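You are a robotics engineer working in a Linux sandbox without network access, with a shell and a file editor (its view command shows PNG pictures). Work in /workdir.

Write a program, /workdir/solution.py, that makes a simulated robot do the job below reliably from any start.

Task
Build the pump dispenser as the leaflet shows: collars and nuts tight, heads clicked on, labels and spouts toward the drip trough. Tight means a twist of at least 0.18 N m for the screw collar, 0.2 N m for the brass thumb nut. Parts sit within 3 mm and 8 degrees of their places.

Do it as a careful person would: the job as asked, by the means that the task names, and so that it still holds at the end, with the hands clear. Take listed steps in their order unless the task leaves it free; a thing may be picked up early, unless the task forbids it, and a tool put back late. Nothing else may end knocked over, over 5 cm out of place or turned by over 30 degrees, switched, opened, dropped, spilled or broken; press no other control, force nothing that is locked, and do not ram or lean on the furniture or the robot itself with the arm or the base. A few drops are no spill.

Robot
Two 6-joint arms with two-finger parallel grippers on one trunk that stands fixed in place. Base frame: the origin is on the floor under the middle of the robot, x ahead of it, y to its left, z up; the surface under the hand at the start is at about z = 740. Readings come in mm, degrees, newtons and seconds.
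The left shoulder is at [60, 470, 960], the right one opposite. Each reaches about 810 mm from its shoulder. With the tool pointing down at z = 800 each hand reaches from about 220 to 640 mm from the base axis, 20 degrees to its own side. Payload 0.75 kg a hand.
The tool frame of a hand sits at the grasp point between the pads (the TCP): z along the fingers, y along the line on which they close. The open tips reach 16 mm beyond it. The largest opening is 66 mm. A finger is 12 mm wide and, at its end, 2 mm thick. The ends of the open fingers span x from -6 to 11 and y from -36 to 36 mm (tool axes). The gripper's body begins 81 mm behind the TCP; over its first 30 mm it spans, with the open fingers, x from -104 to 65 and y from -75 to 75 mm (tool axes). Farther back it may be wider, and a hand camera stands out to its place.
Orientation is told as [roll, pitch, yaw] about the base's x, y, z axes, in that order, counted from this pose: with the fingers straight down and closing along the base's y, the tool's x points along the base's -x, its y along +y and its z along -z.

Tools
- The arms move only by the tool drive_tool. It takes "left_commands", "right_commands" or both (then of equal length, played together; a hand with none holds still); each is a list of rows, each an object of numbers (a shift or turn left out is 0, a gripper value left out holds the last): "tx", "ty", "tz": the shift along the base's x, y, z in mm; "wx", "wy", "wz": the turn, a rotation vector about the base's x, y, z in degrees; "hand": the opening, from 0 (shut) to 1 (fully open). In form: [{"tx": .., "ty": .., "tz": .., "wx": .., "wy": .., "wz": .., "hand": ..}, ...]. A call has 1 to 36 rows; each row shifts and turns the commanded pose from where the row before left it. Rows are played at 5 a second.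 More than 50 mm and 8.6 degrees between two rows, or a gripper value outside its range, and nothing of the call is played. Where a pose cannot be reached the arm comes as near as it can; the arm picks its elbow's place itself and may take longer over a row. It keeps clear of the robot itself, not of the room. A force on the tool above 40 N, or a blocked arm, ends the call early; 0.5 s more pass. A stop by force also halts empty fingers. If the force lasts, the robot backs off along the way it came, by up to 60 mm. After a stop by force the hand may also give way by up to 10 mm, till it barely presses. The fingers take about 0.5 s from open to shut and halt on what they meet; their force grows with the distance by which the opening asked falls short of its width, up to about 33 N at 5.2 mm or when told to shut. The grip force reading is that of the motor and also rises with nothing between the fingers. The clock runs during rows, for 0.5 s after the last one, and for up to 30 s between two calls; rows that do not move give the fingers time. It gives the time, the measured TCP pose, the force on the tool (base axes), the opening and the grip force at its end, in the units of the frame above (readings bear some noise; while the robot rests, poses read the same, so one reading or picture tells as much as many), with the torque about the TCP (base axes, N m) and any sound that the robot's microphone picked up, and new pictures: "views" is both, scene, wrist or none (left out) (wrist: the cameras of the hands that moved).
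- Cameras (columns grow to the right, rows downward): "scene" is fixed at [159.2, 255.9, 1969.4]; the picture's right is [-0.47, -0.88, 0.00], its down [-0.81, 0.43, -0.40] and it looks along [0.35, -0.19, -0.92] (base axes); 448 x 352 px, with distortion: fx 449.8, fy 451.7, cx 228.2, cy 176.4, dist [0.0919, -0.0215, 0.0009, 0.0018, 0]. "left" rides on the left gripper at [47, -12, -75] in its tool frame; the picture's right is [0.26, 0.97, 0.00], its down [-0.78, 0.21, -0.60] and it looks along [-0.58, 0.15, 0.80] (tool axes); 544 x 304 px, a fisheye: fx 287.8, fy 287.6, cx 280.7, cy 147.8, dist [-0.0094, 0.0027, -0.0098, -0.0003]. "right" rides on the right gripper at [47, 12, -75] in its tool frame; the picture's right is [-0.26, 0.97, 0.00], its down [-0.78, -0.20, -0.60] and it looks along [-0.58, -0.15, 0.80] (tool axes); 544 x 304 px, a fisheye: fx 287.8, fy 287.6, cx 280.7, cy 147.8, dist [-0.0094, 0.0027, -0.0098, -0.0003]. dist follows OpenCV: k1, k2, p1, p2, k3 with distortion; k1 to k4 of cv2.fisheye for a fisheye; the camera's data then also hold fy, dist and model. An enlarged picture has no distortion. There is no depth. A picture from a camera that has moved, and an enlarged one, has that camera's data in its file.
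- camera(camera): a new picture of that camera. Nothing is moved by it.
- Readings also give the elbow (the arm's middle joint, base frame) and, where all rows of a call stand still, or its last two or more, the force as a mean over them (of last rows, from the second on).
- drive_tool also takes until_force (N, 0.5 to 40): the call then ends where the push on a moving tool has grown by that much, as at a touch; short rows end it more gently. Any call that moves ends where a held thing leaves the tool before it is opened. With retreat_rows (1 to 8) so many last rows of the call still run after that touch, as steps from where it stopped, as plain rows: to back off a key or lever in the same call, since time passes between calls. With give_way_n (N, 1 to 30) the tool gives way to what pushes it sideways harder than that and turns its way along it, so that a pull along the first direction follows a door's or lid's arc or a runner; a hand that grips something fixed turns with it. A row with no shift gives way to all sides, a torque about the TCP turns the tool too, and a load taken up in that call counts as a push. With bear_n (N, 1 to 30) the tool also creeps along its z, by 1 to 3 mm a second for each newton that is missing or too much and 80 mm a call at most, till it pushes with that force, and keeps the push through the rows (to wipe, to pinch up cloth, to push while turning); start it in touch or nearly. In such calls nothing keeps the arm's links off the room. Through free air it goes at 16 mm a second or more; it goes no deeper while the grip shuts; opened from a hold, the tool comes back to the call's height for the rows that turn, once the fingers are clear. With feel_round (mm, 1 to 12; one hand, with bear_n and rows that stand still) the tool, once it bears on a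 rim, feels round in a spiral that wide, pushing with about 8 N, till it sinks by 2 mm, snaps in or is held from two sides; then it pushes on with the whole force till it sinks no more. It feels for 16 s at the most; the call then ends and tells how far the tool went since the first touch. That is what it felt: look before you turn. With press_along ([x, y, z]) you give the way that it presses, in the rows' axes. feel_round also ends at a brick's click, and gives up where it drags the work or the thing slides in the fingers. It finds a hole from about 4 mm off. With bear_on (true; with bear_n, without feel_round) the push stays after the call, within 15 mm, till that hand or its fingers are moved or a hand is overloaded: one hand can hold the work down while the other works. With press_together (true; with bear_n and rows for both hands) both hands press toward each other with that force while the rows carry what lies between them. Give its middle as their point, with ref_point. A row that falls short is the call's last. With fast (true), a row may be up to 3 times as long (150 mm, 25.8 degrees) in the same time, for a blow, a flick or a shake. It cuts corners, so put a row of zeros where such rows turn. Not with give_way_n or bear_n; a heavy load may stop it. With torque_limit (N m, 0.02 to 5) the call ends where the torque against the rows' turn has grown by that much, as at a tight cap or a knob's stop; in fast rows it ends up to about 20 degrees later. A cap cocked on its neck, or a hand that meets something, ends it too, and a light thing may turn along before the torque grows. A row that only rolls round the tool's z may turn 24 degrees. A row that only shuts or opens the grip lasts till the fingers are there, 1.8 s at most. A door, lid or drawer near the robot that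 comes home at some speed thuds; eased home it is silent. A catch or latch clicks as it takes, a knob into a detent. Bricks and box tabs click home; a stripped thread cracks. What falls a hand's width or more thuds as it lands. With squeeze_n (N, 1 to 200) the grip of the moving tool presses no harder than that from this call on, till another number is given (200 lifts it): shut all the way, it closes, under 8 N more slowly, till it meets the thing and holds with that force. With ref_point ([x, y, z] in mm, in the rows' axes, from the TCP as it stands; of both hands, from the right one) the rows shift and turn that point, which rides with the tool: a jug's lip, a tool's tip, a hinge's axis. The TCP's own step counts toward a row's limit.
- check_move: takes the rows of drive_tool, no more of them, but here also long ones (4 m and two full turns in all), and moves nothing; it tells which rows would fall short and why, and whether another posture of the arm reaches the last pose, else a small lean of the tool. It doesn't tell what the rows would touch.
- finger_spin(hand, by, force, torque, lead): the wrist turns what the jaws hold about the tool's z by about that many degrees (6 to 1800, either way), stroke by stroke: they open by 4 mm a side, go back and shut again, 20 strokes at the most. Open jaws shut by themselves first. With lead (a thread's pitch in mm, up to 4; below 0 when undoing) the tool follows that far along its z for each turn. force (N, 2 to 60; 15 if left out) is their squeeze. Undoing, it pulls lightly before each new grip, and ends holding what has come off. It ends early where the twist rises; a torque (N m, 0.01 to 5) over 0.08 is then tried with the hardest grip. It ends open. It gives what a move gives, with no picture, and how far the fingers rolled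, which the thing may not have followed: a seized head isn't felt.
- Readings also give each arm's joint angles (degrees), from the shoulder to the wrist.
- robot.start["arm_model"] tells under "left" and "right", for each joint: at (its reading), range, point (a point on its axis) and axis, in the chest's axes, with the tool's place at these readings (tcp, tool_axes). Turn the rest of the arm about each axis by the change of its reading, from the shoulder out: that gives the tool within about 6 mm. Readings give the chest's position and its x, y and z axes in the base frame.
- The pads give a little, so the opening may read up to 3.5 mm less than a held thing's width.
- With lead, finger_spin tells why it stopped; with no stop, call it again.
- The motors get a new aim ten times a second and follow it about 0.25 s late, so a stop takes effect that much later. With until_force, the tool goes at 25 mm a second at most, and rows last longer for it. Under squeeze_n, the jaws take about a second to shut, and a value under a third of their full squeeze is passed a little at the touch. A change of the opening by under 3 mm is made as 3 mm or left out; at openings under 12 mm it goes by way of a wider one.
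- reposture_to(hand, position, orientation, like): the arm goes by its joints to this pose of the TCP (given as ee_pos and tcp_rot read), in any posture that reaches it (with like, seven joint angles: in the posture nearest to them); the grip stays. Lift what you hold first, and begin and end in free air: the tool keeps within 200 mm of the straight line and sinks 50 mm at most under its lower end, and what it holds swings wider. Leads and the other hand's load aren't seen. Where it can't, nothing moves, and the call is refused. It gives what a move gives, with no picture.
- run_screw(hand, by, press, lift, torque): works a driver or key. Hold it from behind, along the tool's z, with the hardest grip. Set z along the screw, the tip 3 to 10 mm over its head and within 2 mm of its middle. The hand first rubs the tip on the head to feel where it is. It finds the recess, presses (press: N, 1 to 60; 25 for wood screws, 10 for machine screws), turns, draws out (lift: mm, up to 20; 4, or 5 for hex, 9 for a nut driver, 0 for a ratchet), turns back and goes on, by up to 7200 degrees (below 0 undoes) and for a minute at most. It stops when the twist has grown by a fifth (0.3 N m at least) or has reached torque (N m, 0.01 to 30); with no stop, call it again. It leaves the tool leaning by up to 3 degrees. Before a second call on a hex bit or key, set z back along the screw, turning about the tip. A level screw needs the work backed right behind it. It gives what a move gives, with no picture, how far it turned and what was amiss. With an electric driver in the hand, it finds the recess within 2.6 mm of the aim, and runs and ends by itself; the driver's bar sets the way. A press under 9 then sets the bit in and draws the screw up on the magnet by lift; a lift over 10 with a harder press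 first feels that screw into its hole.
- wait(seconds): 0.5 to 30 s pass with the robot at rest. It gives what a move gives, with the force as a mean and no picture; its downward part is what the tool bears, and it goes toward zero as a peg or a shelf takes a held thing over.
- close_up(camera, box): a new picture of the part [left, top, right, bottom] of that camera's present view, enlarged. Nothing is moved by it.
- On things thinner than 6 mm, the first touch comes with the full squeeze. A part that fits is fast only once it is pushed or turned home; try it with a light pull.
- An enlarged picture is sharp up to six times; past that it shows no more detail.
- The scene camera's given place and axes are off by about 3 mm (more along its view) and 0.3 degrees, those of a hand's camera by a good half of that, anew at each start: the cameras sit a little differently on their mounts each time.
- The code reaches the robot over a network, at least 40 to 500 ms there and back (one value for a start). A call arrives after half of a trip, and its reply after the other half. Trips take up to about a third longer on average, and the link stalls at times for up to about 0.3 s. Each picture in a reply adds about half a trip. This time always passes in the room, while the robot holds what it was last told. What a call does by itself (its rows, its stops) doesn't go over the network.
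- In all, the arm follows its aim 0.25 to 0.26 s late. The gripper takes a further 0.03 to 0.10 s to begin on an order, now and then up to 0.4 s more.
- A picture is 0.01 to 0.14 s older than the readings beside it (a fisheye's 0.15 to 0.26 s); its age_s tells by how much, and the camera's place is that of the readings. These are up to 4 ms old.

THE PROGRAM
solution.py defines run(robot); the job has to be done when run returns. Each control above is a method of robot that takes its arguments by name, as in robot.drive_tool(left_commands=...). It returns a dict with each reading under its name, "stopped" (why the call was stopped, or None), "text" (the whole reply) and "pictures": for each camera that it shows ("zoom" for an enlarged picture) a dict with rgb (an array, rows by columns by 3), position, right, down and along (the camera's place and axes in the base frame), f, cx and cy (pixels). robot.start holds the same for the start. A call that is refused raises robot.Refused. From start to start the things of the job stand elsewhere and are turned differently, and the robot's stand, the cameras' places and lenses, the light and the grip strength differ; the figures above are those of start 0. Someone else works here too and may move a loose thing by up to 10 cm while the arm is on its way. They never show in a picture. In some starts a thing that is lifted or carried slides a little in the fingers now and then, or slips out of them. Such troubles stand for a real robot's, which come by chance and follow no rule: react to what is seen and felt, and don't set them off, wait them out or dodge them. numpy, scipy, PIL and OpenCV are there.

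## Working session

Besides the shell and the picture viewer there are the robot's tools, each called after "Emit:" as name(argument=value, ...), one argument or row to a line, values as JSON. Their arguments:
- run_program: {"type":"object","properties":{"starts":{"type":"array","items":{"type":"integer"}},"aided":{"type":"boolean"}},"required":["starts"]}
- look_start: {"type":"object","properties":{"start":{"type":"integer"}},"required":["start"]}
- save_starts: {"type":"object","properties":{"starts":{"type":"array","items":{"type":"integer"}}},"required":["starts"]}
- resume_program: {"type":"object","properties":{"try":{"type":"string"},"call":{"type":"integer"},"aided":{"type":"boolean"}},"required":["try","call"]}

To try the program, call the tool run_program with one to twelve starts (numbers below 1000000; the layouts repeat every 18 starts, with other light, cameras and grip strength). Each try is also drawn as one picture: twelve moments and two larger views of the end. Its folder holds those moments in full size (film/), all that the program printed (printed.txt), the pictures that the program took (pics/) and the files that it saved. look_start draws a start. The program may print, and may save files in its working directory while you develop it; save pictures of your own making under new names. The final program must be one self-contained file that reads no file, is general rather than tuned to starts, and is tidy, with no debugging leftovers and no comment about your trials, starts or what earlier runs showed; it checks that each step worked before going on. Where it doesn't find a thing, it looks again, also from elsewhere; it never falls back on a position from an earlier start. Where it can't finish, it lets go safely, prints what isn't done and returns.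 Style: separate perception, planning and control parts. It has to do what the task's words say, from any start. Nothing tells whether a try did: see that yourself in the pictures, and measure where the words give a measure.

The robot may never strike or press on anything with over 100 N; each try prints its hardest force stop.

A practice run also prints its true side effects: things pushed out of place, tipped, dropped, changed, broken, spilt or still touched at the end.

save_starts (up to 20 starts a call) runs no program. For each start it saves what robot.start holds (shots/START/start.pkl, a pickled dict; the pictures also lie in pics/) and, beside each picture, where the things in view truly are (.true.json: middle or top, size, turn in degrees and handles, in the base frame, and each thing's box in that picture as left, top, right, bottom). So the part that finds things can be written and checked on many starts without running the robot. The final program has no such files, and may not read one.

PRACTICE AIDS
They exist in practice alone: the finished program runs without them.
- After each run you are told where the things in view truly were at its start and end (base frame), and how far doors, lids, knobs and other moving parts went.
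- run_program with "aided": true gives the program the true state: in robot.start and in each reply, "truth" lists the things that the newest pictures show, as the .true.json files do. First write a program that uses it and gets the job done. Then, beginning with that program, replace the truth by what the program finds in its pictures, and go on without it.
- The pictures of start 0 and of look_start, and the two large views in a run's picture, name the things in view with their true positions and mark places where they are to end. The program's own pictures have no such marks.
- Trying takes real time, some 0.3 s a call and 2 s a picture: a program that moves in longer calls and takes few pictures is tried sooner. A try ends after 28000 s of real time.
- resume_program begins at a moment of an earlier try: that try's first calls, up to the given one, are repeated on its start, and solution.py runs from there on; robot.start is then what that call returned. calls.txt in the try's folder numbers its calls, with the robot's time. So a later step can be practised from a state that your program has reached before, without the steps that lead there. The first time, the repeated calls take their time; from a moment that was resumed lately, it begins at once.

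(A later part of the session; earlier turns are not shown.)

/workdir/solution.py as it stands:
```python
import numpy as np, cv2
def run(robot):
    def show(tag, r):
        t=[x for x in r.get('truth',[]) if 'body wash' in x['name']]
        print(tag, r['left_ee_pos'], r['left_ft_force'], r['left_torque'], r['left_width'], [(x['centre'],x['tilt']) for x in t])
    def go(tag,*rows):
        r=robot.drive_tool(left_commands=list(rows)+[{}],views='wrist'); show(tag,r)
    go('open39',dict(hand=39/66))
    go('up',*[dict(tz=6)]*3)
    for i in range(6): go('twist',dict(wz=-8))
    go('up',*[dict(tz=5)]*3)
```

```bash
cd /workdir && cat src/g_arm.py src/h_robot.py
```

```text
# ======================================================================================
# Control: moving an arm
# ======================================================================================

TOUCH = np.zeros(3)


class Setback(Exception):
    """A step has not worked, but may be tried again."""


class Give:
    """Learns how far soft joints stay from their aims: by a bias, by sag under load, and by friction."""

    STIFFNESS = np.array([0.75, 4.6, 4.0, 0.18, 0.9, 0.18])     # N m for each degree

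    def __init__(self):
        self.terms = np.c_[np.zeros(6), (0, 2.45, 1.8, 1, 1, 0), (0.35, 0.85, 0.45, 0.15, 0.22, 0.4)]
        self.covariance = np.tile(np.diag([0.1, 0.7, 0.2]) ** 2, (6, 1, 1))

    @staticmethod
    def causes(load, ways):
        return np.c_[np.ones(6), load, -ways]

    def expected(self, load, ways):
        return np.sum(self.terms * self.causes(load, ways), axis=1)

    def for_push(self, slopes, force):
        """How much farther the joints have to aim for the tool to push with a force."""
        return np.degrees(force @ slopes[:3]) / 1000 / self.STIFFNESS

    def unsettle(self, error):
        self.covariance[:, 0, 0] += np.square(error)

    def learn(self, load, ways, found):
        """Takes in what was found after a free move, for the joints that were driven."""
        surprise = found - self.expected(load, ways)
        for joint in np.flatnonzero(ways):
            cause = self.causes(load, ways)[joint]
            shared = self.covariance[joint] @ cause
            gain = shared / (cause @ shared + (0.06, 0.12, 0.2, 0.05, 0.12, 0.08)[joint] ** 2)
            self.terms[joint] += gain * surprise[joint]
            self.covariance[joint] -= np.outer(gain, shared)


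class Arm:
    REST = np.array([0.0, -10.0, 105.0, 0.0, 85.0, 0.0])
    IDLE = np.array([0.03, 0.04, 0.06, 0.08, 0.08, 0.15])   # joint moves that are not worth making
    ROW_KEYS = ("tx", "ty", "tz", "wx", "wy", "wz")

    def __init__(self, robot, world, side):
        self.robot, self.world, self.side, self.hand = robot, world, side, world.hands[side]
        self.give, self.heard = Give(), ""
        self.command, self.in_step = self.hand.reading, False

    def call(self, control, **arguments):
        try:
            reply = getattr(self.robot, control)(**arguments)
        except self.robot.Refused as refusal:
            raise Setback(f"the robot refused a move: {refusal}") from refusal
        self.world.read(reply)
        self.heard += str(reply.get("heard", ""))
        return reply

    def aim_for(self, joints, ways=np.zeros(6), push=None):
        extra = 0 if push is None else self.give.for_push(jacobian(self.side, joints), push)
        return tool_pose(self.side, joints + extra - self.give.expected(gravity_load(self.side, joints), ways))

    def get_in_step(self):
        """Sets the commanded pose outright, which rows cannot do. It takes free air and a well bent elbow."""
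        self.command, self.in_step = self.aim_for(self.hand.joints), True
        angles = Rotation.from_matrix(self.command[:3, :3] @ TOOL_DOWN).as_euler("xyz", degrees=True)
        self.call("reposture_to", hand=self.side, position=self.command[:3, 3].tolist(),
                  orientation=angles.tolist(), like=np.insert(self.hand.joints, 2, 0).tolist())

    def play(self, aims, opening=None, **options):
        """Drives the commanded pose through some aims, one row each where the limits allow it."""
        rows, grip = [], {} if opening is None else {"hand": min(opening / FULL_OPENING, 1.0)}
        for aim in aims:
            twist = twist_between(self.command, aim)
            count = 1 + int(max(np.linalg.norm(twist[:3]) / 49, np.linalg.norm(twist[3:]) / 25))
            if np.linalg.norm(twist[3:]) / count > 8.4:
                options["fast"] = True
            rows += [dict(zip(self.ROW_KEYS, np.round(twist / count, 4).tolist()), **grip)] * count
            self.command = aim
        for first in range(0, len(rows), 36):
            reply = self.call("drive_tool", **{self.side + "_commands": rows[first:first + 36]}, **options)
            if reply["stopped"] or "out of reach" in reply["text"]:
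                self.command, self.in_step = self.hand.reading, False
                self.hand.failures.append(self.hand.true_joints)
                self.check_load()
                raise Setback(f"the {self.side} arm stopped: {reply['stopped'] or 'out of reach'}")
        self.check_load()

    def check_load(self):
        thing = self.hand.held
        if thing and self.hand.opening < min(thing.handle.width / 3, 5):
            self.world.hand_over(thing, None)
            self.hand.held, thing.lost = None, True
            raise Setback(f"the {thing.kind.name} slipped out of the fingers")

    def follow(self, postures, pace=45.0, opening=None, push=None, **options):
        """Takes the joint readings through some postures at up to pace mm a row, easing out.

        A move that touches something gives the force to push with, even if that is zero.
        """
        postures = np.vstack([self.hand.joints, postures])
        shifts = np.diff([tool_pose(self.side, joints)[:3, 3] for joints in postures], axis=0)
        turns = np.abs(np.diff(postures, axis=0)) * (5, 5, 4, 4, 4, 2)
        steps = np.maximum(np.linalg.norm(shifts, axis=1), turns.max(1))
        marks = np.r_[0, np.cumsum(steps + 1e-6)]
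        stops, stride = [marks[-1]], 1.5
        while stops[0] > 1.5 * stride or stops[0] > pace / 2:
            stops.insert(0, stops[0] - min(stride, stops[0] / 1.5))
            stride = min(3 * stride, pace)
        aims, reached, ways = [], self.hand.joints, np.zeros(6)
        for stop in stops:
            joints = np.array([np.interp(stop, marks, column) for column in postures.T])
            change = joints - reached
            moving = (np.abs(change) > self.IDLE) | (change * ways > 0)
            ways = np.where(moving, np.sign(change), ways)
            if not aims:
                aims.append(self.aim_for(reached, 0.75 * ways))
            reached = np.where(moving, joints, reached)
            aims.append(self.aim_for(reached, ways, push))
        self.play(aims + aims[-1:], opening, **options)
        self.give.unsettle(0.02 + min(marks[-1] / 4000, 0.1))
        if push is None and self.in_step:
            self.give.learn(self.hand.load, ways, self.hand.joints - joints_for(self.side, self.command))

    def line(self, start, end):
        """The joint readings along a straight way, as far as it lies within reach."""
        count = 2 + int(np.linalg.norm(twist_between(start, end)) / 10)
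        poses = [blend(start, end, share) for share in np.linspace(0, 1, count)]
        return [self.hand.readings_for(pose if strain(self.hand, pose) < np.inf else within_reach(self.side, pose))
                for pose in poses]

    def go(self, goal, pace=25.0, opening=None, push=None):
        self.follow(self.line(self.hand.pose, goal)[1:], pace, opening, push)

    def travel(self, goal, opening=None):
        if not self.in_step:
            self.pass_over(tool_pose(self.side, self.REST + (self.hand.joints[0], 15, -15, 0, 0, self.hand.joints[5])))
            self.get_in_step()
        self.pass_over(goal, opening)

    def pass_over(self, goal, opening=None):
        """Goes up, over whatever stands in between, and down to a goal."""
        height = travel_height(self.world, self.hand, goal)
        rise, sink = (self.line(pose, shifted(pose, max(height - pose[2, 3], 0) * UP))
                      for pose in (self.hand.pose, goal))
        over = np.linspace(rise[-1], sink[-1], 12)
        if opening is None or abs(opening - self.hand.opening) < 3:
            self.follow([*rise, *over, *sink[::-1]])
        else:
            self.follow([*rise, *over])
            self.follow(sink[::-1], opening=opening)
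        self.allow_for_slip()

    def allow_for_slip(self):
        if self.hand.held:
            self.world.loosen(self.hand.held, (1, 0.1, 1, 0.3, 2, 0.5), self.hand.pose @ pose_of(PAD))

    def bear_down(self, force=0.0):
        """Stays where it is and presses down with a force, letting go of all other strain."""
        self.follow([self.hand.joints], push=-force * UP)

    def rest(self, swing=0.0):
        joints = self.REST + swing * np.eye(6)[0]
        if np.abs(joints - self.hand.true_joints).max() > 8:
            self.travel(tool_pose(self.side, joints), None if self.hand.held else FULL_OPENING)

    def set_opening(self, opening, squeeze=200):
        self.play([self.command], opening, squeeze_n=squeeze)

    def grips(self, handle, squeeze=200):
        """Shuts the fingers, and tells whether they have stopped at a handle's width."""
        self.set_opening(0, squeeze)
        return abs(self.hand.opening + PAD_GIVE - handle.width) < handle.play

    def sight(self):
        return Sight(self.world, View(self.robot.camera(camera=self.side)["pictures"][self.side]), self.hand.camera)

    def look(self, *wanted):
        return self.sight().track(*wanted)

    def align(self, goal, wanted, tolerance, tries=4):
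        """Looks and corrects until the hand is at goal(), a pose that follows what is seen."""
        swing = max(0.7, np.radians(self.hand.held.kind.shape.radius) if self.hand.held else 0)
        for attempt in range(tries):
            sight = self.look(*wanted)
            miss = twist_between(self.hand.pose, goal(), apply(self.hand.pose, PAD))
            if attempt == tries - 1 or np.linalg.norm(miss * (1, 1, 0.2, 1, 1, swing)) < tolerance:
                return sight
            self.go(goal())


# ======================================================================================
# Control: finding and handling the parts
# ======================================================================================

class Robot:
    """The two arms and their cameras."""

    def __init__(self, robot):
        self.robot, self.world = robot, World(robot.start)
        self.arms = {side: Arm(robot, self.world, side) for side in SIDES}

    def use(self, side):
        """Gives one arm, once the other is out of its way."""
        for other in self.arms.values():
            if other.side != side and other.hand.joints[0] > -10:
                other.rest()
        return self.arms[side]

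    def clear_view(self, area):
        """Swings each arm aside until it hides as little as it can of an area from the scene camera."""
        sight = Sight(self.world, self.world.overview, self.world.scene)
        pixels = sight.project(table_grid(20, area))
        for side, arm in self.arms.items():
            hidden = {swing: sight.view.pick(sight.cover(arm_hulls(side, Arm.REST + (swing, 0, 0, 0, 0, 0), 66)), pixels).sum()
                      for swing in (0, -40, -75)}
            arm.rest(min(hidden, key=hidden.get))

    def survey(self, area):
        """An enlarged view of an area from the scene camera."""
        self.clear_view(area)
        overview, tiles = self.world.overview, []
        counts = np.ceil((area[1] - area[0]) / 305).astype(int)
        for cell in np.ndindex(*counts):
            middle = area[0] + (np.add(cell, 0.5) / counts) * (area[1] - area[0])
            point = apply(inverse(overview.pose), (*middle, TABLE_Z + 30))
            radius = np.max((area[1] - area[0]) / counts) / 2 + 54
            half = radius * overview.focal / point[2] * overview.size / overview.size[1]
            corner = np.clip(overview.project(point) - half, 0, np.maximum(overview.size - 2 * half, 0))
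            box = np.r_[corner, np.minimum(corner + 2 * half, overview.size)].astype(int).tolist()
            tiles.append(View(self.robot.close_up(camera="scene", box=box)["pictures"]["zoom"]))
        return Sight(self.world, stitched(tiles), self.world.scene)

    def peer_at(self, point, *wanted, side=None, azimuth=None):
        """Looks at a point with a hand camera; None if no arm gets there."""
        sides = [side] if side else sorted(SIDES, key=lambda side: reach_to(side, point))
        plan = plan_look([self.world.hands[side] for side in sides], point, azimuth)
        if not plan:
            return None
        arm = self.use(plan[0].side)
        arm.travel(plan[1], None if arm.hand.held else FULL_OPENING)
        return arm.look(*wanted)

    def read_label(self, flask):
        """Looks at a flask's faces until it is clear which bears the label, and spins its model to suit."""
        faces = sorted((0, 90, 180, 270), key=lambda face: abs(wrap(yaw_of(flask.pose) + face)))
        for face in list(faces):
            pose = spun(flask.pose, face)
            sight = face in faces and self.peer_at(apply(pose, LABEL), flask, azimuth=yaw_of(pose))
            if sight:
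                self.insist_on(flask, sight)
                faces = ([face for face in faces if sight.printed(flask, face)]
                         or [face for face in faces if sight.printed(flask, face) is None])
            if len(faces) == 1:
                self.world.hand_over(flask, flask.parent, faces[0])
                return
        raise Setback(f"the label of the {flask.kind.name} cannot be made out")

    @staticmethod
    def insist_on(thing, sight):
        if not sight.confirms(thing):
            thing.lost, thing.root.lost = True, not sight.confirms(thing.root)
            raise Setback(f"the {thing.kind.name} is not where it was")

    def sights_of(self, *areas):
        """Yields (view, area): the scene camera's of each area, then the hands', beginning with what was hidden."""
        for area in areas:
            sight = self.survey(area).track()
            yield sight, area
        grid = table_grid(20, area)
        hidden, middle = grid[~sight.view.shows(sight.project(grid))], np.mean(areas[0], axis=0)
        spots = table_grid(200, area + [(90,), (-10,)])
        for spot in sorted(spots, key=lambda spot: np.linalg.norm(spot[:2] - middle) - 5 * len(nearby(hidden, spot, 130))):
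            sight = self.peer_at(spot)
            if sight:
                yield sight, area

    def locate(self, things):
        """Looks for things as they are laid out until all are found."""
        return any(all([sight.find(thing, area) for thing in things if thing.lost])
                   for sight, area in self.sights_of(TABLE_AREA))

    def search_for(self, thing):
        """Looks for a thing that has been moved or has fallen, from near to far."""
        for sight, area in self.sights_of(around(thing.position, 150), TABLE_TOP):
            if sight.recall(thing):
                return True
            if sight.find(thing, area, tumbled=True):
                if thing.kind.shape.radius < 40:
                    close, thing.lost = around(thing.position, 30), True
                    self.survey(close).find(thing, close, tumbled=True)
                    thing.lost = False
                return True
        return False

    def grasp(self, carry):
        arm, thing, handle = self.use(carry.hand.side), carry.thing, carry.handle
        planned, opening = thing.position, grasp_width(handle, thing.pose @ carry.grip)

        def tool(back):
            if np.linalg.norm(thing.position - planned) > 20:
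                raise Setback(f"the {thing.kind.name} has moved")
            return above_table(thing.pose @ carry.grip, opening) @ pose_of(-back * UP)

        thing.handle, clear = handle, way_out(tool(0), thing)
        arm.travel(tool(clear + 25), handle.approach)
        self.insist_on(thing, arm.look(thing))
        arm.go(tool(clear + 4))
        self.insist_on(thing, arm.align(lambda: tool(clear + 4), [thing], (opening - handle.width) / 7))
        arm.go(tool(0), 15, opening)
        arm.align(lambda: tool(0), [thing], 1.5, 2)
        if not arm.grips(handle):
            arm.hand.failures.append(arm.hand.true_joints)
            arm.set_opening(handle.approach)
            arm.go(tool(clear + 25))
            self.world.loosen(thing, 5 * ON_TABLE)
            raise Setback(f"the fingers missed the {thing.kind.name}")
        arm.give.unsettle(0.1)
        return arm

    def pick(self, carry):
        arm, thing = self.grasp(carry), carry.thing
        arm.hand.held, thing.fitted, thing.haunts = thing, False, [(thing.parent, thing.local)]
        self.world.hand_over(thing, arm.hand)
        pads = arm.hand.pose @ pose_of(PAD)
        if thing.kind is BAR and arm.hand.opening < BAR_WEB:
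            roll = roll_of(arm.hand.pose) * unit(np.cross(pads[:3, 1], UP))
            thing.local = inverse(arm.hand.pose) @ twist_about(thing.grip_point, np.r_[0, 0, 0, roll]) @ thing.pose
        self.world.loosen(thing, (0.7, 2, 0.5, 1.5, 1.5, 2), pads)
        miss = np.r_[(pads[:3, 3] - thing.grip_point), 0, 0, 0]
        across = np.r_[pads[:3, 1], 0, 0, 0] / (2 if thing.handle in thing.kind.handles[1:] else 0.3)
        self.world.measure(thing, arm.hand, thing.grip_point, np.outer(across, across), across * (across @ miss))
        arm.go(shifted(arm.hand.pose, thing.kind.lift * UP))
        return arm

    def release(self, arm, thing):
        """Opens the fingers a little and backs off a thing."""
        arm.set_opening(thing.handle.release)
        arm.go(arm.hand.pose @ pose_of(-(way_out(arm.hand.pose, thing) + 15) * UP))
        self.world.loosen(thing, (1, 1, 2, 1.5, 1.5, 2))

    def set_down(self, arm, spots):
        """Puts the held thing on the first of some spots that the hand gets to."""
        thing = arm.hand.held
        goals = (easiest_goal(self.world, arm.hand, spot, 30) for spot in spots)
        goal = next((goal for goal in goals if goal is not None), None)
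        if goal is None:
            raise Setback(f"there is nowhere to put the {thing.kind.name}")

        def tool(height):
            pose = resting(thing.kind, levelled(goal @ inverse(thing.local)) @ thing.local) @ inverse(thing.local)
            return shifted(above_table(pose, thing.handle.release), height * UP)

        arm.travel(tool(18))
        arm.look(thing)
        arm.go(tool(-1), 8, push=TOUCH)
        self.world.hand_over(thing, None)
        arm.hand.held = None
        self.release(arm, thing)
        settled = resting(thing.kind, thing.pose)
        if tilt_of(settled) < 45:
            settled = upright(*thing.position[:2], yaw=yaw_of(thing.pose))
        self.world.loosen(thing, np.array([1, 1, 5, 5, 5, 0.5]) * (1 + abs(tilt_of(thing.pose) - tilt_of(settled)) / 6))
        self.world.constrain(thing, None, settled, 100 * ON_TABLE + rocking(settled))
        thing.lost = not arm.look(thing).confirms(thing)

    def shift(self, thing, keep_clear=NO_POINTS):
        """Moves a thing to a free spot near the builder; False if there is no way."""
        plan = plan_shift(self.world, thing, keep_clear)
        if plan:
            self.set_down(self.pick(plan[0]), plan[1:])
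        return bool(plan)

    def insert(self, arm, place):
        """Lowers the held part into a place. Where it lands on a rim, it is lifted and tried a little aside."""
        thing, world = arm.hand.held, self.world
        wanted, grip = [thing, place.stand, place.host], thing.local
        goal = easiest_goal(world, arm.hand, place.pose, place.rims[0] + 12)
        if goal is None:
            raise Setback(f"the {thing.kind.name} cannot be put in as it is held")
        spin, hover = yaw_of(goal) - yaw_of(place.pose), max(place.rims[0] + 15, 45)

        def tool(height, aside=(0, 0)):
            if np.linalg.norm(twist_between(grip, thing.local)[3:]) > 12:
                raise Setback(f"the {thing.kind.name} has turned in the fingers")
            return shifted(spun(place.pose, spin), (*aside, height)) @ inverse(thing.local)

        def sinks(aim, below, pace=6):
            arm.go(aim, pace, push=TOUCH)
            return place.miss(thing)[2] < below

        def get_past(rim):
            misses = []
            while len(misses) < 18:
                aside = next_aim(misses)
                if not sinks(tool(rim + 4, aside), rim + 16, 15):
                    break
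                arm.align(lambda: tool(rim + 4, aside), wanted, 1.0, 3)
                misses.append(place.miss(thing)[:2])
                if sinks(tool(max(rim - 8, -2), aside), rim - 2.5):
                    if rim > place.rims[-1] or rim < place.proud + 10 or sinks(tool(-2.5, aside), 5):
                        return
                arm.allow_for_slip()
            raise Setback(f"the {thing.kind.name} does not go in")

        wrist = arm.hand.readings_for(tool(0))[5]
        spin += WRIST_TURN - wrist if thing.kind.thread else 0
        thing.haunts += [(place.host, inverse(place.host.pose) @ shifted(spun(place.pose, spin), height * UP))
                         for height in (place.proud, *place.rims)]
        crosswise = 90 * np.sign(wrist) if thing.kind is BAR else 0     # lengthwise, the bar hides the stand
        arm.travel(spun(tool(hover), crosswise))
        self.insist_on(place.stand, arm.look(*wanted))
        if crosswise:
            arm.go(tool(hover), 45)
        for rim in place.rims:
            get_past(rim)
        world.hand_over(thing, place.host)
        arm.hand.held, place.thing, place.wound, place.fast = None, thing, 0.0, False
        world.loosen(thing, (1, 1, 1, 1, 1, 1))
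        world.constrain(thing, place.host, spun(place.pose, spin), (0.6, 0.6, 100, 1, 1, 100))

    def drag(self, stand, drag):
        arm = self.use(drag.hand.side)
        arm.travel(stand.pose @ drag.hook @ pose_of(-55 * UP), 0)
        arm.align(lambda: stand.pose @ drag.hook @ pose_of(-55 * UP), [stand], 4, 3)
        arm.go(stand.pose @ drag.hook, 15)
        start = arm.hand.pose
        slack = 20 * unit(drag.shift)
        arm.go(shifted(start, drag.shift + slack), 12, push=6 * unit(drag.shift) - 6 * UP)
        moved = (arm.hand.position - start[:3, 3]) * (1, 1, 0) - slack
        arm.go(shifted(start, moved), push=TOUCH)
        arm.go(arm.hand.pose @ pose_of(-55 * UP))
        self.world.put(stand, None, shifted(stand.pose, moved), (8, 8, 0.15, 0.15, 0.15, 8))
        stand.lost = not arm.look(stand).confirms(stand)
```

```bash
cd /workdir && cat src/i_fasten.py src/j_job.py; cat dev/foot.py
```

```text
# ======================================================================================
# Control: fastening a part that the fingers hold in its place
# ======================================================================================

class Screwing:
    """Runs a collar or nut down its thread with a light grip, and tightens it with a hard one."""

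    FRICTION = 0.11     # N m of the twist's reading that the wrist takes itself
    RESERVE = 0.11      # N m beyond what counts as tight

    def __init__(self, arm, place):
        self.arm, self.hand, self.place = arm, arm.hand, place
        self.thing, self.kind = place.thing, place.kind

    def posture(self, wrist):
        tool = pose_of((*self.place.pose[:2, 3], self.thing.grip_point[2] + PAD[2]), TOOL_DOWN)
        return np.r_[self.hand.readings_for(tool)[:5], wrist]

    def askew(self):
        """Whether the wrist is off the thread's axis, as after the part has slid in the fingers."""
        square = tool_pose(self.arm.side, self.posture(self.hand.joints[5]))
        return np.linalg.norm(twist_between(self.hand.reading, square) * (1, 1, 0.7, 1, 1, 0)) > 4.5

    def grip(self, squeeze=200):
        if not self.arm.grips(self.thing.handle, squeeze):
            self.thing.lost = True
            raise Setback(f"the {self.kind.name} is not on its thread")

    def turn(self, angle):
        self.place.wound += angle
        sink = np.clip(self.place.miss(self.thing)[2], 0, angle / 360 * self.kind.thread)
        self.thing.local = shifted(self.thing.local, -sink * UP)
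        self.arm.follow([self.posture(self.hand.joints[5] - angle)], push=-1.5 * UP)

    def ease_off(self):
        """Lets go of all strain. If the hand has strayed, it has dragged the stand along."""
        self.arm.bear_down()
        stray = (apply(self.hand.pose, PAD) - self.thing.grip_point) * (1, 1, 0)
        self.arm.world.loosen(self.place.stand, (0.5 + np.linalg.norm(stray) / 2) * np.array([1, 1, 0, 0, 0, 0.4]))
        self.arm.world.constrain(self.thing, self.hand, shifted(self.thing.pose, stray), (2.5, 2.5, 100, 100, 100, 100))

    def wind_back(self):
        arm, place = self.arm, self.place
        self.ease_off()
        arm.set_opening(self.thing.handle.release)
        arm.follow([self.posture(self.hand.joints[5]), self.posture(WRIST_TURN)])
        arm.world.loosen(self.thing, (0, 0, 1, 0, 0, 0))
        arm.world.loosen(place.host, 0.4 * ON_TABLE)
        arm.look(self.thing, place.host, place.stand)
        centred = self.posture(WRIST_TURN)
        if np.linalg.norm(tool_pose(arm.side, centred)[:2, 3] - self.hand.reading[:2, 3]) > 1:
            arm.follow([centred])

    def free_angle(self):
        """How far it surely still turns freely, by the turns made and by how high it is seen to stand."""
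        by_count = 360 * self.place.proud / self.kind.thread - self.place.wound - 30
        return max(by_count, 360 * (self.place.miss(self.thing)[2] - 3.5) / self.kind.thread)

    def run_down(self):
        for _ in range(10):
            if self.hand.joints[5] < 0 or self.askew():
                self.wind_back()
            if self.free_angle() < 45:
                return
            self.grip(squeeze=9)
            self.turn(min(self.free_angle(), self.hand.joints[5] + WRIST_TURN))

    def tighten(self):
        """Turns on in small steps until it is tight or the pads slip, and gives the greatest twist."""
        self.grip()
        twists = [0.0]
        while (twists[-1] < self.kind.tight + self.RESERVE and np.sum(np.greater(twists, 0.13)) < 5
               and self.hand.joints[5] > 15 - WRIST_TURN):
            self.turn(6 if twists[-1] > 0.13 else 15)
            twists.append(self.hand.twist - self.FRICTION)
        return max(twists)

    def run(self):
        self.run_down()
        peaks = [self.tighten()]
        while peaks[-1] < self.kind.tight + self.RESERVE and len(peaks) < 6:
            self.wind_back()
            peaks.append(self.tighten())
        self.ease_off()
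        return max(peaks) > self.kind.tight


def rub_in(arm, place):
    """Slides a part round under light pressure, so that an edge that lies on a rail drops off it."""
    middle = shifted(arm.hand.pose, -place.miss(place.thing)[:3])
    strokes = [(-11, 0), (-11, -8), (9, -8), (9, 8), (-11, 8), (0, 0)] @ place.pose[:3, :2].T
    arm.follow([arm.hand.readings_for(shifted(middle, stroke)) for stroke in strokes], 4, push=-3 * UP)
    arm.bear_down()
    arm.world.put(place.thing, place.host, place.thing.local, (2, 2, 3, 1.5, 4, 1))


def snaps_on(arm):
    """Presses down ever harder until a snap is heard."""
    for force in (14, 21, 28, 35, 42, 48):
        if "snap" in arm.heard or arm.hand.push > 32:
            break
        arm.bear_down(force)
    arm.bear_down()
    return "snap" in arm.heard


def press_with_fingertips(arm, head):
    """Presses on a head from above, for when it slips in the grip before it snaps."""
    def tool(height):
        tips = (*head.position[:2], head.skin[:, 2].max() + height)
        return shifted(arm.hand.pose, tips - apply(arm.hand.pose, (4, 0, TIP_Z)))

    arm.go(tool(8), opening=3)
    arm.align(lambda: tool(8), [head], 1.0)
    arm.go(tool(-2), 6, push=TOUCH)
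    snapped = snaps_on(arm)
    arm.go(tool(25), opening=head.handle.approach)
    arm.world.loosen(head, (1, 1, 4, 1, 1, 3))
    return snapped


# ======================================================================================
# The job
# ======================================================================================

class Job(Robot):
    LAID_OUT = (STAND, SHAMPOO, BODY_WASH, RACK, BAR, CONDITIONER, TROUGH) + 3 * (HEAD,) + 3 * (COLLAR,) + 2 * (NUT,)

    def __init__(self, robot):
        super().__init__(robot)
        self.leaflet, self.cradle = Thing(self.world, LEAFLET), Thing(self.world, CRADLE)
        self.laid_out = [Thing(self.world, kind) for kind in self.LAID_OUT]
        self.tubes = [Thing(self.world, TUBE) for _ in SLEEVE_YS]
        self.stand, self.rack, self.bar = (self.laid_out[self.LAID_OUT.index(kind)] for kind in (STAND, RACK, BAR))
        self.builder = self.arms[BUILDER]
        self.places = leaflet_places(self.stand)

    def take_stock(self):
        """Finds all things, and calibrates each hand against them."""
        world = self.world
        for arm in self.arms.values():
            arm.get_in_step()
        self.clear_view(TABLE_AREA)
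        if self.leaflet.lost:
            overview = Sight(world, View(self.robot.camera(camera="scene")["pictures"]["scene"]), world.scene)
            overview.find(self.leaflet, TABLE_AREA + [(300, 0), (150, 0)])
        if not self.locate(self.laid_out):
            raise Setback("not found: " + ", ".join(thing.kind.name for thing in self.laid_out if thing.lost))
        world.put(self.cradle, None, shifted(self.bar.pose, -CRADLE_TOP * UP), 3 * ON_TABLE)
        for tube, y in zip(self.tubes, SLEEVE_YS):
            world.put(tube, self.rack, pose_of((0, y, SLEEVE_TOP)), (1.5, 1.5, 0.3, 0.5, 0.5, 0.1))
        for side, thing in (("right", self.bar), ("left", self.stand)):
            sight = self.peer_at(thing.position + (-60, 0, 0), thing, side=side)
            (sight or self.arms[side].sight()).calibrate()

    def bring_stand(self, leeway=-4.0):
        """Clears the way and drags the stand until the builder reaches all of it."""
        for _ in range(20):
            if beyond_reach(self.stand.pose) < leeway:
                return
            drag = plan_drag(self.world, self.stand)
            if not drag:
                break
            rooms = drag_room(self.stand, drag)
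            blocking = in_the_way(self.world, self.stand, *rooms)
            if not blocking:
                self.drag(self.stand, drag)
            elif not any(self.shift(thing, np.vstack(rooms)) for thing in blocking):
                break
            self.recover()
        raise Setback("the stand cannot be brought into reach")

    def plan_fit(self, place, thing):
        return plan_carry(self.world, self.builder.hand, thing, place.pose, place.rims[0] + 12, True)

    def fetch(self, place):
        """Has the builder pick up a part for a place, after those out of its reach or fallen were set up for it."""
        used = [other.thing for other in self.places if other.done]
        parts = [place.thing] if place.thing else [thing for thing in self.world.all(place.kind) if thing not in used]
        for thing in 5 * parts:
            if self.plan_fit(place, thing).cost == np.inf and self.shift(thing):
                self.recover()
        if place.kind in FLASKS:
            self.read_label(parts[0])
        carry = min((self.plan_fit(place, thing) for thing in parts), key=lambda carry: carry.cost)
        if carry.cost == np.inf:
            raise Setback(f"no {place.kind.name} can be taken to its place")
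        self.pick(carry)

    def take_hold(self, place):
        """Grips a part that is in its place already, and turns it to face the right way."""
        carry = self.plan_fit(place, place.thing)
        if carry.cost == np.inf:
            raise Setback(f"the {place.kind.name} cannot be gripped in its place")
        arm = self.grasp(carry)
        back = twist_about(place.thing.position, place.miss(place.thing) * (0, 0, 0, 0, 0, -1))
        arm.go(back @ arm.hand.pose, push=TOUCH)
        place.thing.local = spun(place.thing.local, yaw_of(back))

    def fit(self, place):
        """One part of the leaflet. After a setback, it goes on from where the part has got to."""
        self.bring_stand(leeway=12)
        thing = place.thing = next(filter(place.bears, self.world.all(place.kind)), None)
        if not (thing and place.seats(thing) and (place.fast or not place.proud)):
            self.builder.heard = ""
            if thing and place.proud and place.holds(thing):
                self.take_hold(place)
            else:
                self.fetch(place)
                self.insert(self.builder, place)
            self.fasten(place)
        self.check(place)

    def fasten(self, place):
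        """Screws or presses the gripped part home, if it needs that, and lets go of it."""
        arm, thing = self.builder, place.thing
        thing.fitted = True
        try:
            if place.proud and not place.fast:
                place.fast = Screwing(arm, place).run() if place.kind.thread else snaps_on(arm)
            if place.kind is TROUGH:
                rub_in(arm, place)
        finally:
            self.release(arm, thing)
            self.world.loosen(self.stand, 0.5 * ON_TABLE)
        if place.kind is HEAD:
            self.world.loosen(thing, (0, 0, 5, 0, 0, 0))
            if not place.fast and arm.look(thing, self.stand).confirms(thing):
                place.fast = press_with_fingertips(arm, thing)

    def check(self, place):
        """Sees that a part sits right: from where the hand is, or else from elsewhere."""
        thing = place.thing
        if not (self.builder.look(thing, self.stand).confirms(thing) and place.seats(thing)) or place.kind is TROUGH:
            self.world.loosen(thing, (2, 2, 3, 3, 3, 4))
            sights = [self.peer_at(thing.grip_point, thing, self.stand, azimuth=yaw_of(self.stand.pose) + side)
                      for side in place.sides]
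            thing.lost = not any(sight and sight.confirms(thing) for sight in sights)
            self.recover()
        if place.kind in FLASKS and place.holds(thing):
            self.read_label(thing)
        if not place.seats(thing):
            raise Setback(f"the {place.kind.name} does not sit right")
        if place.kind.thread and not place.fast:
            raise Setback(f"the {place.kind.name} does not get tight")
        place.done = thing.fitted = True

    def inspect(self):
        """A last look from the front; a head that has been turned since it was fitted is turned back."""
        heads = [place for place in self.places if place.kind is HEAD]
        for place in heads:
            self.world.loosen(place.thing, (0, 0, 0, 0, 0, 6))
        self.peer_at(heads[1].thing.position, *(place.thing for place in heads), azimuth=yaw_of(self.stand.pose))
        for place in heads:
            place.done = place.seats(place.thing)
            if not place.done:
                self.fit(place)

    def put_away(self, arm):
        """Frees a hand: a tube goes back into the rack, anything else onto the table."""
        thing = arm.hand.held
        if thing.kind is TUBE:
            self.insert(arm, free_sleeve(self.world, self.rack))
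            self.release(arm, thing)
        else:
            self.set_down(arm, itertools.islice(free_spots(self.world, arm.hand, thing), 20))

    def find_lost(self):
        things = self.laid_out + self.tubes
        for thing in 3 * things:
            if thing.lost and not self.search_for(thing):
                break
        for thing in things:
            if thing.lost:
                raise Setback(f"the {thing.kind.name} cannot be found")

    def recover(self):
        """Finds what has been lost, and frees the hands."""
        self.find_lost()
        for arm in self.arms.values():
            if arm.hand.held:
                self.put_away(arm)
                self.find_lost()

    def steps(self):
        fits = [functools.partial(self.fit, place) for place in self.places]
        return [self.take_stock, self.bring_stand, *fits, self.inspect]

    def attempt(self, step, tries=12):
        """Does a step, trying again after each setback."""
        for left in reversed(range(tries)):
            try:
                if step != self.take_stock:
                    self.recover()
                return step()
            except Setback as setback:
                if not left:
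                    raise
                print(f"Trying again, as {setback}.")

    def wind_up(self):
        """Lets go of what is held, takes the hands clear and tells what is left undone."""
        for arm in self.arms.values():
            with contextlib.suppress(Setback):
                if arm.hand.held:
                    self.put_away(arm)
            with contextlib.suppress(Setback):
                arm.rest()
        undone = [place.kind.name for place in self.places if not place.done]
        print("Not done: " + ", ".join(undone) + "." if undone else "The dispenser is built.")


def run(robot):
    job = Job(robot)
    try:
        for step in job.steps():
            job.attempt(step)
    except Setback as setback:
        print(f"Giving up, as {setback}.")
    finally:
        job.wind_up()

# ---------------------------------------------------------------- development harness
import pickle, time, os, traceback
np.set_printoptions(suppress=True, linewidth=200, precision=1)
_L = dict(n=0, t=0, job=None, step=0, truth=None)
os.makedirs('ov', exist_ok=True); os.makedirs('ck', exist_ok=True)
def log(*a):
    with open('log.txt', 'a') as f: print(f"{_L['n']:4d} {_L['t']:5.0f}", *a, file=f)
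def short(t): return t.kind.name.split()[0 if t.kind in FLASKS else -1][:5]
class _Proxy:
    def __init__(s, r): s._r = r; s.start = r.start; s.Refused = r.Refused
    def __getattr__(s, name):
        def f(**k):
            key = next((a for a in k if 'commands' in a), None); hand = key and _L['job'].world.hands[key[:-9]]
            if key and _L.get('drop') is not None and hand.held:
                rows, n = k[key], _L['drop']; _L['drop'] -= len(rows) + 3
                if _L['drop'] < 0:
                    _L['drop'] = None; n = min(n, len(rows) - 1, 33); w = min((hand.opening + 9) / 66, 1)
                    r = f(**{**k, key: rows[:n] + [dict(x, hand=w) for x in (rows[n:] + [{}])[:2]]})
                    log('INJECTED DROP', short(hand.held), r[hand.side + '_ee_pos'])
                    return dict(f(**{key: [dict(hand=0)]}), stopped='injected')
            elif key: _L['drop'] = None
            try: r = getattr(s._r, name)(**k)
            except s.Refused as e: log('REFUSED', name, e); raise
            _L['n'] += 1; _L['t'] = r.get('time', _L['t']); _L['last'] = r if 'time' in r else _L.get('last')
            if r.get('truth'): _L['truth'] = r['truth']
            with open('replies.pkl', 'ab') as o: pickle.dump((_L['n'], name, k, {a: b for a, b in r.items() if a != 'pictures'}), o)
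            extra = [l for l in r['text'].split('\n') if l and not l.startswith(('left_', 'right_', 'time', 'chest', 'left joints', 'right joints', 'stops so', 'truth'))]
            if extra and name not in ('camera', 'close_up'): log('  >', name, {a: b for a, b in k.items() if 'comm' not in a and name != 'reposture_to'} or '', ' | '.join(extra)[:330])
            return r
        return f
_G = {k: v for k, v in globals().items() if isinstance(v, Kind) or isinstance(v, type) and v.__module__ == Kind.__module__}
class _P(pickle.Pickler):
    def persistent_id(s, o):
        if isinstance(o, _Proxy): return 'robot'
        if isinstance(o, (Kind, type)): return next((k for k, v in _G.items() if v is o), None)
def checkpoint(name, *args):
    with open(f"ck/{_L['n']}.pkl", 'wb') as f: _P(f).dump((_L['job'], _L['step'], name, args))
def hook(cls, name, before=None, after=None):
    old = getattr(cls, name, None)
    if old is None: return
    def new(s, *a, **k):
        x = before(s, *a, **k) if before else None
        r = old(s, *a, **k)
        if after: after(s, r, x, *a, **k)
        return r
    setattr(cls, name, new)
def _overlay(sight, s=2):
    v = sight.view; im = cv2.resize(v.rgb[..., ::-1], None, fx=s, fy=s, interpolation=cv2.INTER_CUBIC)
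    for t, q in sight.quality.items():
        if t.lost: continue
        seen = outline(v, sight.camera.pose, [t.body], sight.screens(t))
        for p in seen.pixels: cv2.circle(im, tuple(np.round(((p + .5) * s - .5) * 16).astype(int)), 12, (0, 255, 0) if q > .5 else (0, 0, 255), -1, cv2.LINE_AA, 4)
    cv2.imwrite(f"ov/{_L['n']:03d}.jpg", im)
def _pre(s, *w):
    ov, s.world.overview = s.world.overview, None; lab, s.view.lab = s.view.lab, None
    with open(f"ck/s{_L['n']}.pkl", 'wb') as f: _P(f).dump((s, w))
    s.world.overview, s.view.lab = ov, lab
    return time.process_time(), {t: inverse(s.camera.pose) @ t.pose for t in w}
def _post(s, r, x, *w):
    o = ''
    for t in dict.fromkeys(w):
        d = twist_between(s.camera.pose @ x[1][t], t.pose)
        o += f" {short(t)} {s.quality.get(t, -1):.2f} d{np.linalg.norm(d[:3]):.1f}/{np.linalg.norm(d[3:]):.1f}"
    log(f'  look {time.process_time() - x[0]:.1f}s', o, '|', ' '.join(f'{short(t)[:3]}{q * 100:.0f}' for t, q in s.quality.items() if t not in w)); _overlay(s)
hook(Sight, 'track', _pre, _post)
hook(Sight, 'find', None, lambda s, r, x, t, *a, **k: (log('  find', short(t), r and f'{s.quality[t]:.2f}', t.position.round(), round(yaw_of(t.pose)), round(tilt_of(t.pose))) if _L['step'] or not r else 0, _overlay(s, 1)))
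hook(Sight, 'recall', None, lambda s, r, x, t: log('  recall', short(t), r, round(s.quality.get(t, -1), 2)) if t in s.quality else 0)
hook(Sight, 'calibrate', lambda s: s.camera.local, lambda s, r, x: log('  mount', twist_between(x, s.camera.local)))
def _went(s, r, x, postures, pace=45, opening=None, push=None, **k):
    free = push is None
    e = twist_between(tool_pose(s.side, postures[-1]), tool_pose(s.side, s.hand.joints)); d = np.linalg.norm(s.hand.position - x)
    log(f"  move {s.side[0]} {d:.0f}{'' if free else ' touch'} err", e, '' if free else _L['last'][s.side + '_ft_force'], '' if free else f'tw {s.hand.twist:.2f}')
hook(Arm, 'follow', lambda s, *a, **k: s.hand.position, _went)
hook(Arm, 'set_opening', None, lambda s, r, x, o, *a, **k: log('  opening', o, *a, s.hand.opening, _L['last'][s.side + '_gripper_force']))
hook(Robot, 'pick', lambda s, c: log('PICK', c.hand.side, short(c.thing), c.thing.position.round(), f'cost {c.cost:.1f} tilt {180 - tilt_of(c.grip):.0f}'))
def _arm_drop(s, c):
    rng = _L.setdefault('rng', np.random.default_rng(int(abs(s.robot.start['left_ee_pos'][0]) * 10) + _L['n']))
    n = _L.setdefault('drops', {}); name = short(c.thing)
    if name in CFG.get('drop', '') and rng.random() < CFG.get('p', 40) / 100 and n.get(name, 0) < (1 if c.thing.kind in FLASKS + (BAR, TROUGH) else 2):
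        n[name] = n.get(name, 0) + 1; _L['next_drop'] = int(rng.integers(3, CFG.get('rows', 20)))
hook(Robot, 'pick', _arm_drop)
hook(Robot, 'grasp', None, lambda s, r, x, c: _L.update(drop=_L.pop('next_drop', None)))
hook(Robot, 'set_down', lambda s, a, p: a.hand.held, lambda s, r, x, a, p: log('SETDOWN', x.position[:2], 'LOST' if x.lost else ''))
hook(Robot, 'drag', lambda s, st, d: log('DRAG', d.hand.side, st.position, round(yaw_of(st.pose)), d.shift, f'tilt {180 - tilt_of(d.hook):.0f} y {d.hook[1, 3]:.0f}'), lambda s, r, x, st, d: log('  stand', st.position, round(yaw_of(st.pose)), round(beyond_reach(st.pose))))
hook(Setback, '__init__', lambda s, *a: log('SETBACK', *a))
def _off(place, thing): return place.miss(thing)
hook(Place, 'miss', None, lambda s, r, x, t: log('  miss', r, _tr(s)) if traceback.extract_stack()[-3].name != '_off' else 0)
hook(Robot, 'insert', lambda s, a, p: (log('INSERT', short(p), 'ck'), checkpoint('_ins', a, p)))
Job._ins = lambda s, a, p: (s.insert(a, p), s.fasten(p), s.check(p))
Job._fin = lambda s, p: (s.fasten(p), s.check(p))
Job.parts = property(lambda s: s.laid_out + s.tubes)
hook(Job, 'fasten', lambda s, p: (log('FINISH', short(p), 'ck', _off(p, p.thing)[:3]), checkpoint('_fin', p)))
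hook(Job, 'recover', lambda s: (log('RECOVER ck', [short(t) for t in s.parts if t.lost]), checkpoint(None)) if any(t.lost or t.parent in s.world.hands.values() for t in s.parts) else 0)
hook(Robot, 'read_label', lambda s, f: yaw_of(f.pose), lambda s, r, x, f: log('  label', short(f), round(x), '->', round(yaw_of(f.pose))))
def _fatal(s, *a):
    if 'cannot be found' in a[0] or 'not found' in a[0]: raise RuntimeError(a[0])
hook(Setback, '__init__', None, lambda s, r, x, *a: _fatal(s, *a))
def _tr(place):
    c = [t for t in _L['truth'] or [] if place.kind.name in t['name'] and np.linalg.norm(t['centre'][:2] - place.pose[:2, 3]) < 35]
    return f"T {c[0]['foot_top_z'][0]:.0f} y{c[0]['yaw']:.0f} t{c[0]['tilt']:.0f}" if c else ''
def _truth(place):
    T = {}
    for t in _L['truth'] or []: T.setdefault(t['name'], []).append(t)
    st = T.get('dispenser stand')
    if st:
        P = inverse(upright(*st[0]['centre'][:2], yaw=st[0]['yaw'] + 90))
        for n in T:
            if place.kind.name in n: log('  truth', [(apply(P, t['centre'])[:2].round(1).tolist(), t['foot_top_z'], round(wrap(t['yaw'] - st[0]['yaw']))) for t in T[n] if np.linalg.norm(apply(P, t['centre'])[:2]) < 125])
def migrate(world, run):
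    if int(run[:3]) > 26: return
    st = [t for t in world.things if t.kind is STAND][0]; st.local = st.local @ pose_of((3, 0, 0))
    for t in world.things:
        if t.parent is st: t.local = pose_of((-3, 0, 0)) @ t.local
        if t.handle and not hasattr(t.handle, 'release'): t.handle = t.kind.handles[0]
def run(robot):
    robot = _Proxy(robot); name = None
    if CFG.get('resume'):
        class U(pickle.Unpickler):
            def persistent_load(s, k): return robot if k == 'robot' else _G[k]
        job, first, name, args = U(open(CFG['resume'], 'rb')).load(); _L['n'] = CFG['call']; _L['last'] = robot.start
        migrate(job.world, CFG['resume'].split('/')[3])
        for t in job.world.things:
            if t.handle: t.handle = min(t.kind.handles, key=lambda h: np.abs(np.subtract(h.point, t.handle.point)).sum())
        for p, q in zip(job.places, leaflet_places(job.stand)): p.offset, p.rims, p.proud, p.sides, p.leeway = q.offset, q.rims, q.proud, q.sides, q.leeway
        log('resumed; drift', [np.abs(np.delete(robot.start[h + '_joint angles'], 2) - job.world.hands[h].joints).max().round(2) for h in SIDES]); job.world.read(robot.start)
    else: job, first = Job(robot), 0
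    _L['job'] = job
    try:
        for i, step in enumerate(job.steps()):
            if i < first or i in CFG.get('skip', ()): continue
            _L['step'] = i; log('STEP', i, 'ck'); checkpoint(None)
            if i > CFG.get('until', 99): break
            if name and i == first:
                try: getattr(job, name)(*args); step = None
                except Setback:
                    if CFG.get('strict'): raise
            if step: job.attempt(step) if hasattr(job, 'attempt') and not CFG.get('strict') else step()
            if 2 <= i < 2 + len(job.places): p = job.places[i - 2]; log('DONE', short(p), _off(p, p.thing)); _truth(p)
    except Exception as e:
        log(traceback.format_exc()[-700:] if not isinstance(e, Setback) else 'GAVE UP'); print('FAILED', repr(e))
    if hasattr(job, 'wind_up') and 'until' not in CFG: job.wind_up()
    log('END', *[f'{h.side} {h.calibration}' for h in job.world.hands.values()])
```

```bash
cd /workdir && cat dev/lib.py dev/ed.py dev/mk.py | head -120; ls; ls runs 2>/dev/null | tail -30
```

```text
import sys,json,glob,pickle,time,os
for _f in sorted(glob.glob('/workdir/src/[a-y]_*.py')): exec(compile(open(_f).read(),_f,'exec'))
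sys.path.insert(0,'/workdir/dev'); from montage import montage
np.set_printoptions(suppress=True,linewidth=200,precision=2)
def load(f):
    d=json.load(open(f.replace('.png','.json'))); d['rgb']=cv2.imread(f)[...,::-1]; return View(d)
def overlay(sight,s=1,things=None):
    v=sight.view; im=cv2.resize(v.rgb[...,::-1],None,fx=s,fy=s,interpolation=cv2.INTER_CUBIC)
    h=cv2.resize(v.hidden.astype(np.uint8),im.shape[1::-1])>0; im[h,0]=np.minimum(im[h,0].astype(int)+50,255)
    for t in things or sight.world.all():
        seen=outline(v,sight.camera.pose,[t.body],sight.screens(t)); q=sight.quality.get(t)
        c=(255,255,0) if q is None else (0,255,0) if q>.5 else (0,0,255)
        for p in seen.pixels: cv2.circle(im,tuple(np.round(((p+.5)*s-.5)*16).astype(int)),8,c,-1,cv2.LINE_AA,4)
    return im
def truth(s):
    th={}
    for c in ('scene','left','right'):
        for t in json.load(open(f'/workdir/shots/{s%18}/pics/000_{c}.true.json'))['things']: th[(t['name'],tuple(t['centre']))]=t
    out=[]
    for t in th.values():
        P=upright(*t['centre'][:2],t['foot_top_z'][0],t['yaw']+90)
        if 'head' in t['name']: P=P@pose_of((18.5,0,0))
        out.append((t['name'],P))
    return out

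_G = {k: v for k, v in globals().items() if isinstance(v, Kind) or isinstance(v, type) and v.__module__ == Kind.__module__}
class _U(pickle.Unpickler):
    def persistent_load(s, k): return None if k == 'robot' else _G[k]
def rundir(run): return sorted(glob.glob(f'/workdir/runs/{run}*'))[-1]
def migrate(world, run):
    if int(run[:3]) > 26: return
    st = [t for t in world.things if t.kind is STAND][0]; st.local = st.local @ pose_of((3, 0, 0))
    for t in world.things:
        if t.parent is st: t.local = pose_of((-3, 0, 0)) @ t.local
        if t.handle and not hasattr(t.handle, 'release'): t.handle = t.kind.handles[0]
def sight_at(run, n):
    s, w = _U(open(f'{rundir(run)}/ck/s{n}.pkl', 'rb')).load(); migrate(s.world, run)
    s.view.lab = cv2.GaussianBlur(cv2.cvtColor(s.view.rgb.astype(np.float32) / 255, cv2.COLOR_RGB2Lab), (0, 0), 0.7)
    return s, w
def sight_numbers(run): return sorted(int(f.split('/s')[-1][:-4]) for f in glob.glob(rundir(run) + '/ck/s*.pkl'))
def replies(run):
    R = {}
    with open(rundir(run) + '/replies.pkl', 'rb') as f:
        while True:
            try: x = pickle.load(f); R[x[0]] = x[3]
            except EOFError: return R
def topview(world, im=None, col=None):
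    im = np.full((330, 640, 3), 255, np.uint8) if im is None else im
    P = lambda p: (int((650 - p[1]) / 2), int((850 - p[0]) / 2))
    for h in SIDES:
        for r in (540, 700): cv2.circle(im, P(shoulder(h)), r // 2, (200, 220, 200), 1)
    cv2.rectangle(im, P(TABLE_AREA[0]), P(TABLE_AREA[1]), (180, 180, 180))
    for t in world.all():
        for p in t.skin: cv2.circle(im, P(p), 0, col or {SHAMPOO: (0, 120, 255), BODY_WASH: (0, 150, 0), NUT: (0, 180, 220), STAND: (200, 0, 0), BAR: (0, 0, 200)}.get(t.kind, (0, 0, 0)), 1)
    return im
def replay(run, a, b, each):
    """re-tracks the recorded pictures from checkpoint a to call b"""
    job, first, name, args = _U(open(f'{rundir(run)}/ck/{a}.pkl', 'rb')).load(); R = replies(run); ns = set(sight_numbers(run)); migrate(job.world, run)
    for p, q in zip(job.places, leaflet_places(job.stand)): p.offset, p.rims, p.proud = q.offset, q.rims, q.proud
    for n in range(a + 1, b + 1):
        if n in ns:
            s, w = sight_at(run, n); w = [job.world.things[s.world.things.index(t)] for t in w]
            s2 = Sight(job.world, s.view, job.world.frames[s.world.frames.index(s.camera)]); each(n, s2, w, job, args)
        elif 'left_ee_pos' in R[n]: job.world.read(R[n])
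def full(run):
    R = {}
    with open(rundir(run) + '/replies.pkl', 'rb') as f:
        while True:
            try: x = pickle.load(f); R[x[0]] = x
            except EOFError: return R
def sub(f,a,b):
    f='/workdir/src/'+f if '/' not in f else f
    import glob; f=glob.glob(f+'*')[0]
    s=open(f).read(); assert s.count(a)==1,(f,s.count(a),a); open(f,'w').write(s.replace(a,b))
def between(f,a,b,new):
    import glob; f=glob.glob('/workdir/src/'+f+'*')[0]
    s=open(f).read(); assert s.count(a)==1,(f,s.count(a),a); i=s.index(a); j=s.index(b,i+1) if b else len(s); open(f,'w').write(s[:i]+new+s[j:])
# mk.py final | mk.py [resume=folder:call] [until=n] [skip=a,b] [strict=1] [extra=file]
import sys,glob
src=''.join(open(f).read() for f in sorted(glob.glob('/workdir/src/*.py')))
if sys.argv[1:]==['final']: open('/workdir/solution.py','w').write(src.rstrip()+'\n'); sys.exit()
c=dict(a.split('=') for a in sys.argv[1:]); extra=open(c.pop('extra')).read() if 'extra' in c else ''
if 'resume' in c: f,n=c['resume'].split(':'); c['resume']=glob.glob(f'/workdir/runs/{f}*')[0]+f'/ck/{n}.pkl'; c['call']=int(n); open(c['resume'])
for k in ('until','p','rows'):
    if k in c: c[k]=int(c[k])
if 'skip' in c: c['skip']=[int(x) for x in c['skip'].split(',')]
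s=src+f'CFG={c!r}\n'+open('/workdir/dev/foot.py').read()+extra; compile(s,'s','exec'); open('/workdir/solution.py','w').write(s)
dev
keep
pics
runs
shots
solution.py
src
start0
view
032_start49
032_start80
033_start37
033_start39
033_start40
033_start43
033_start47
033_start48
034_start54
034_start56
034_start60
034_start61
034_start63
034_start64
035_start54
036_start54
037_start38
037_start50
037_start52
037_start53
037_start55
037_start58
037_start59
037_start66
037_start72
037_start79
037_start82
037_start98
038_start72
039_start72
```

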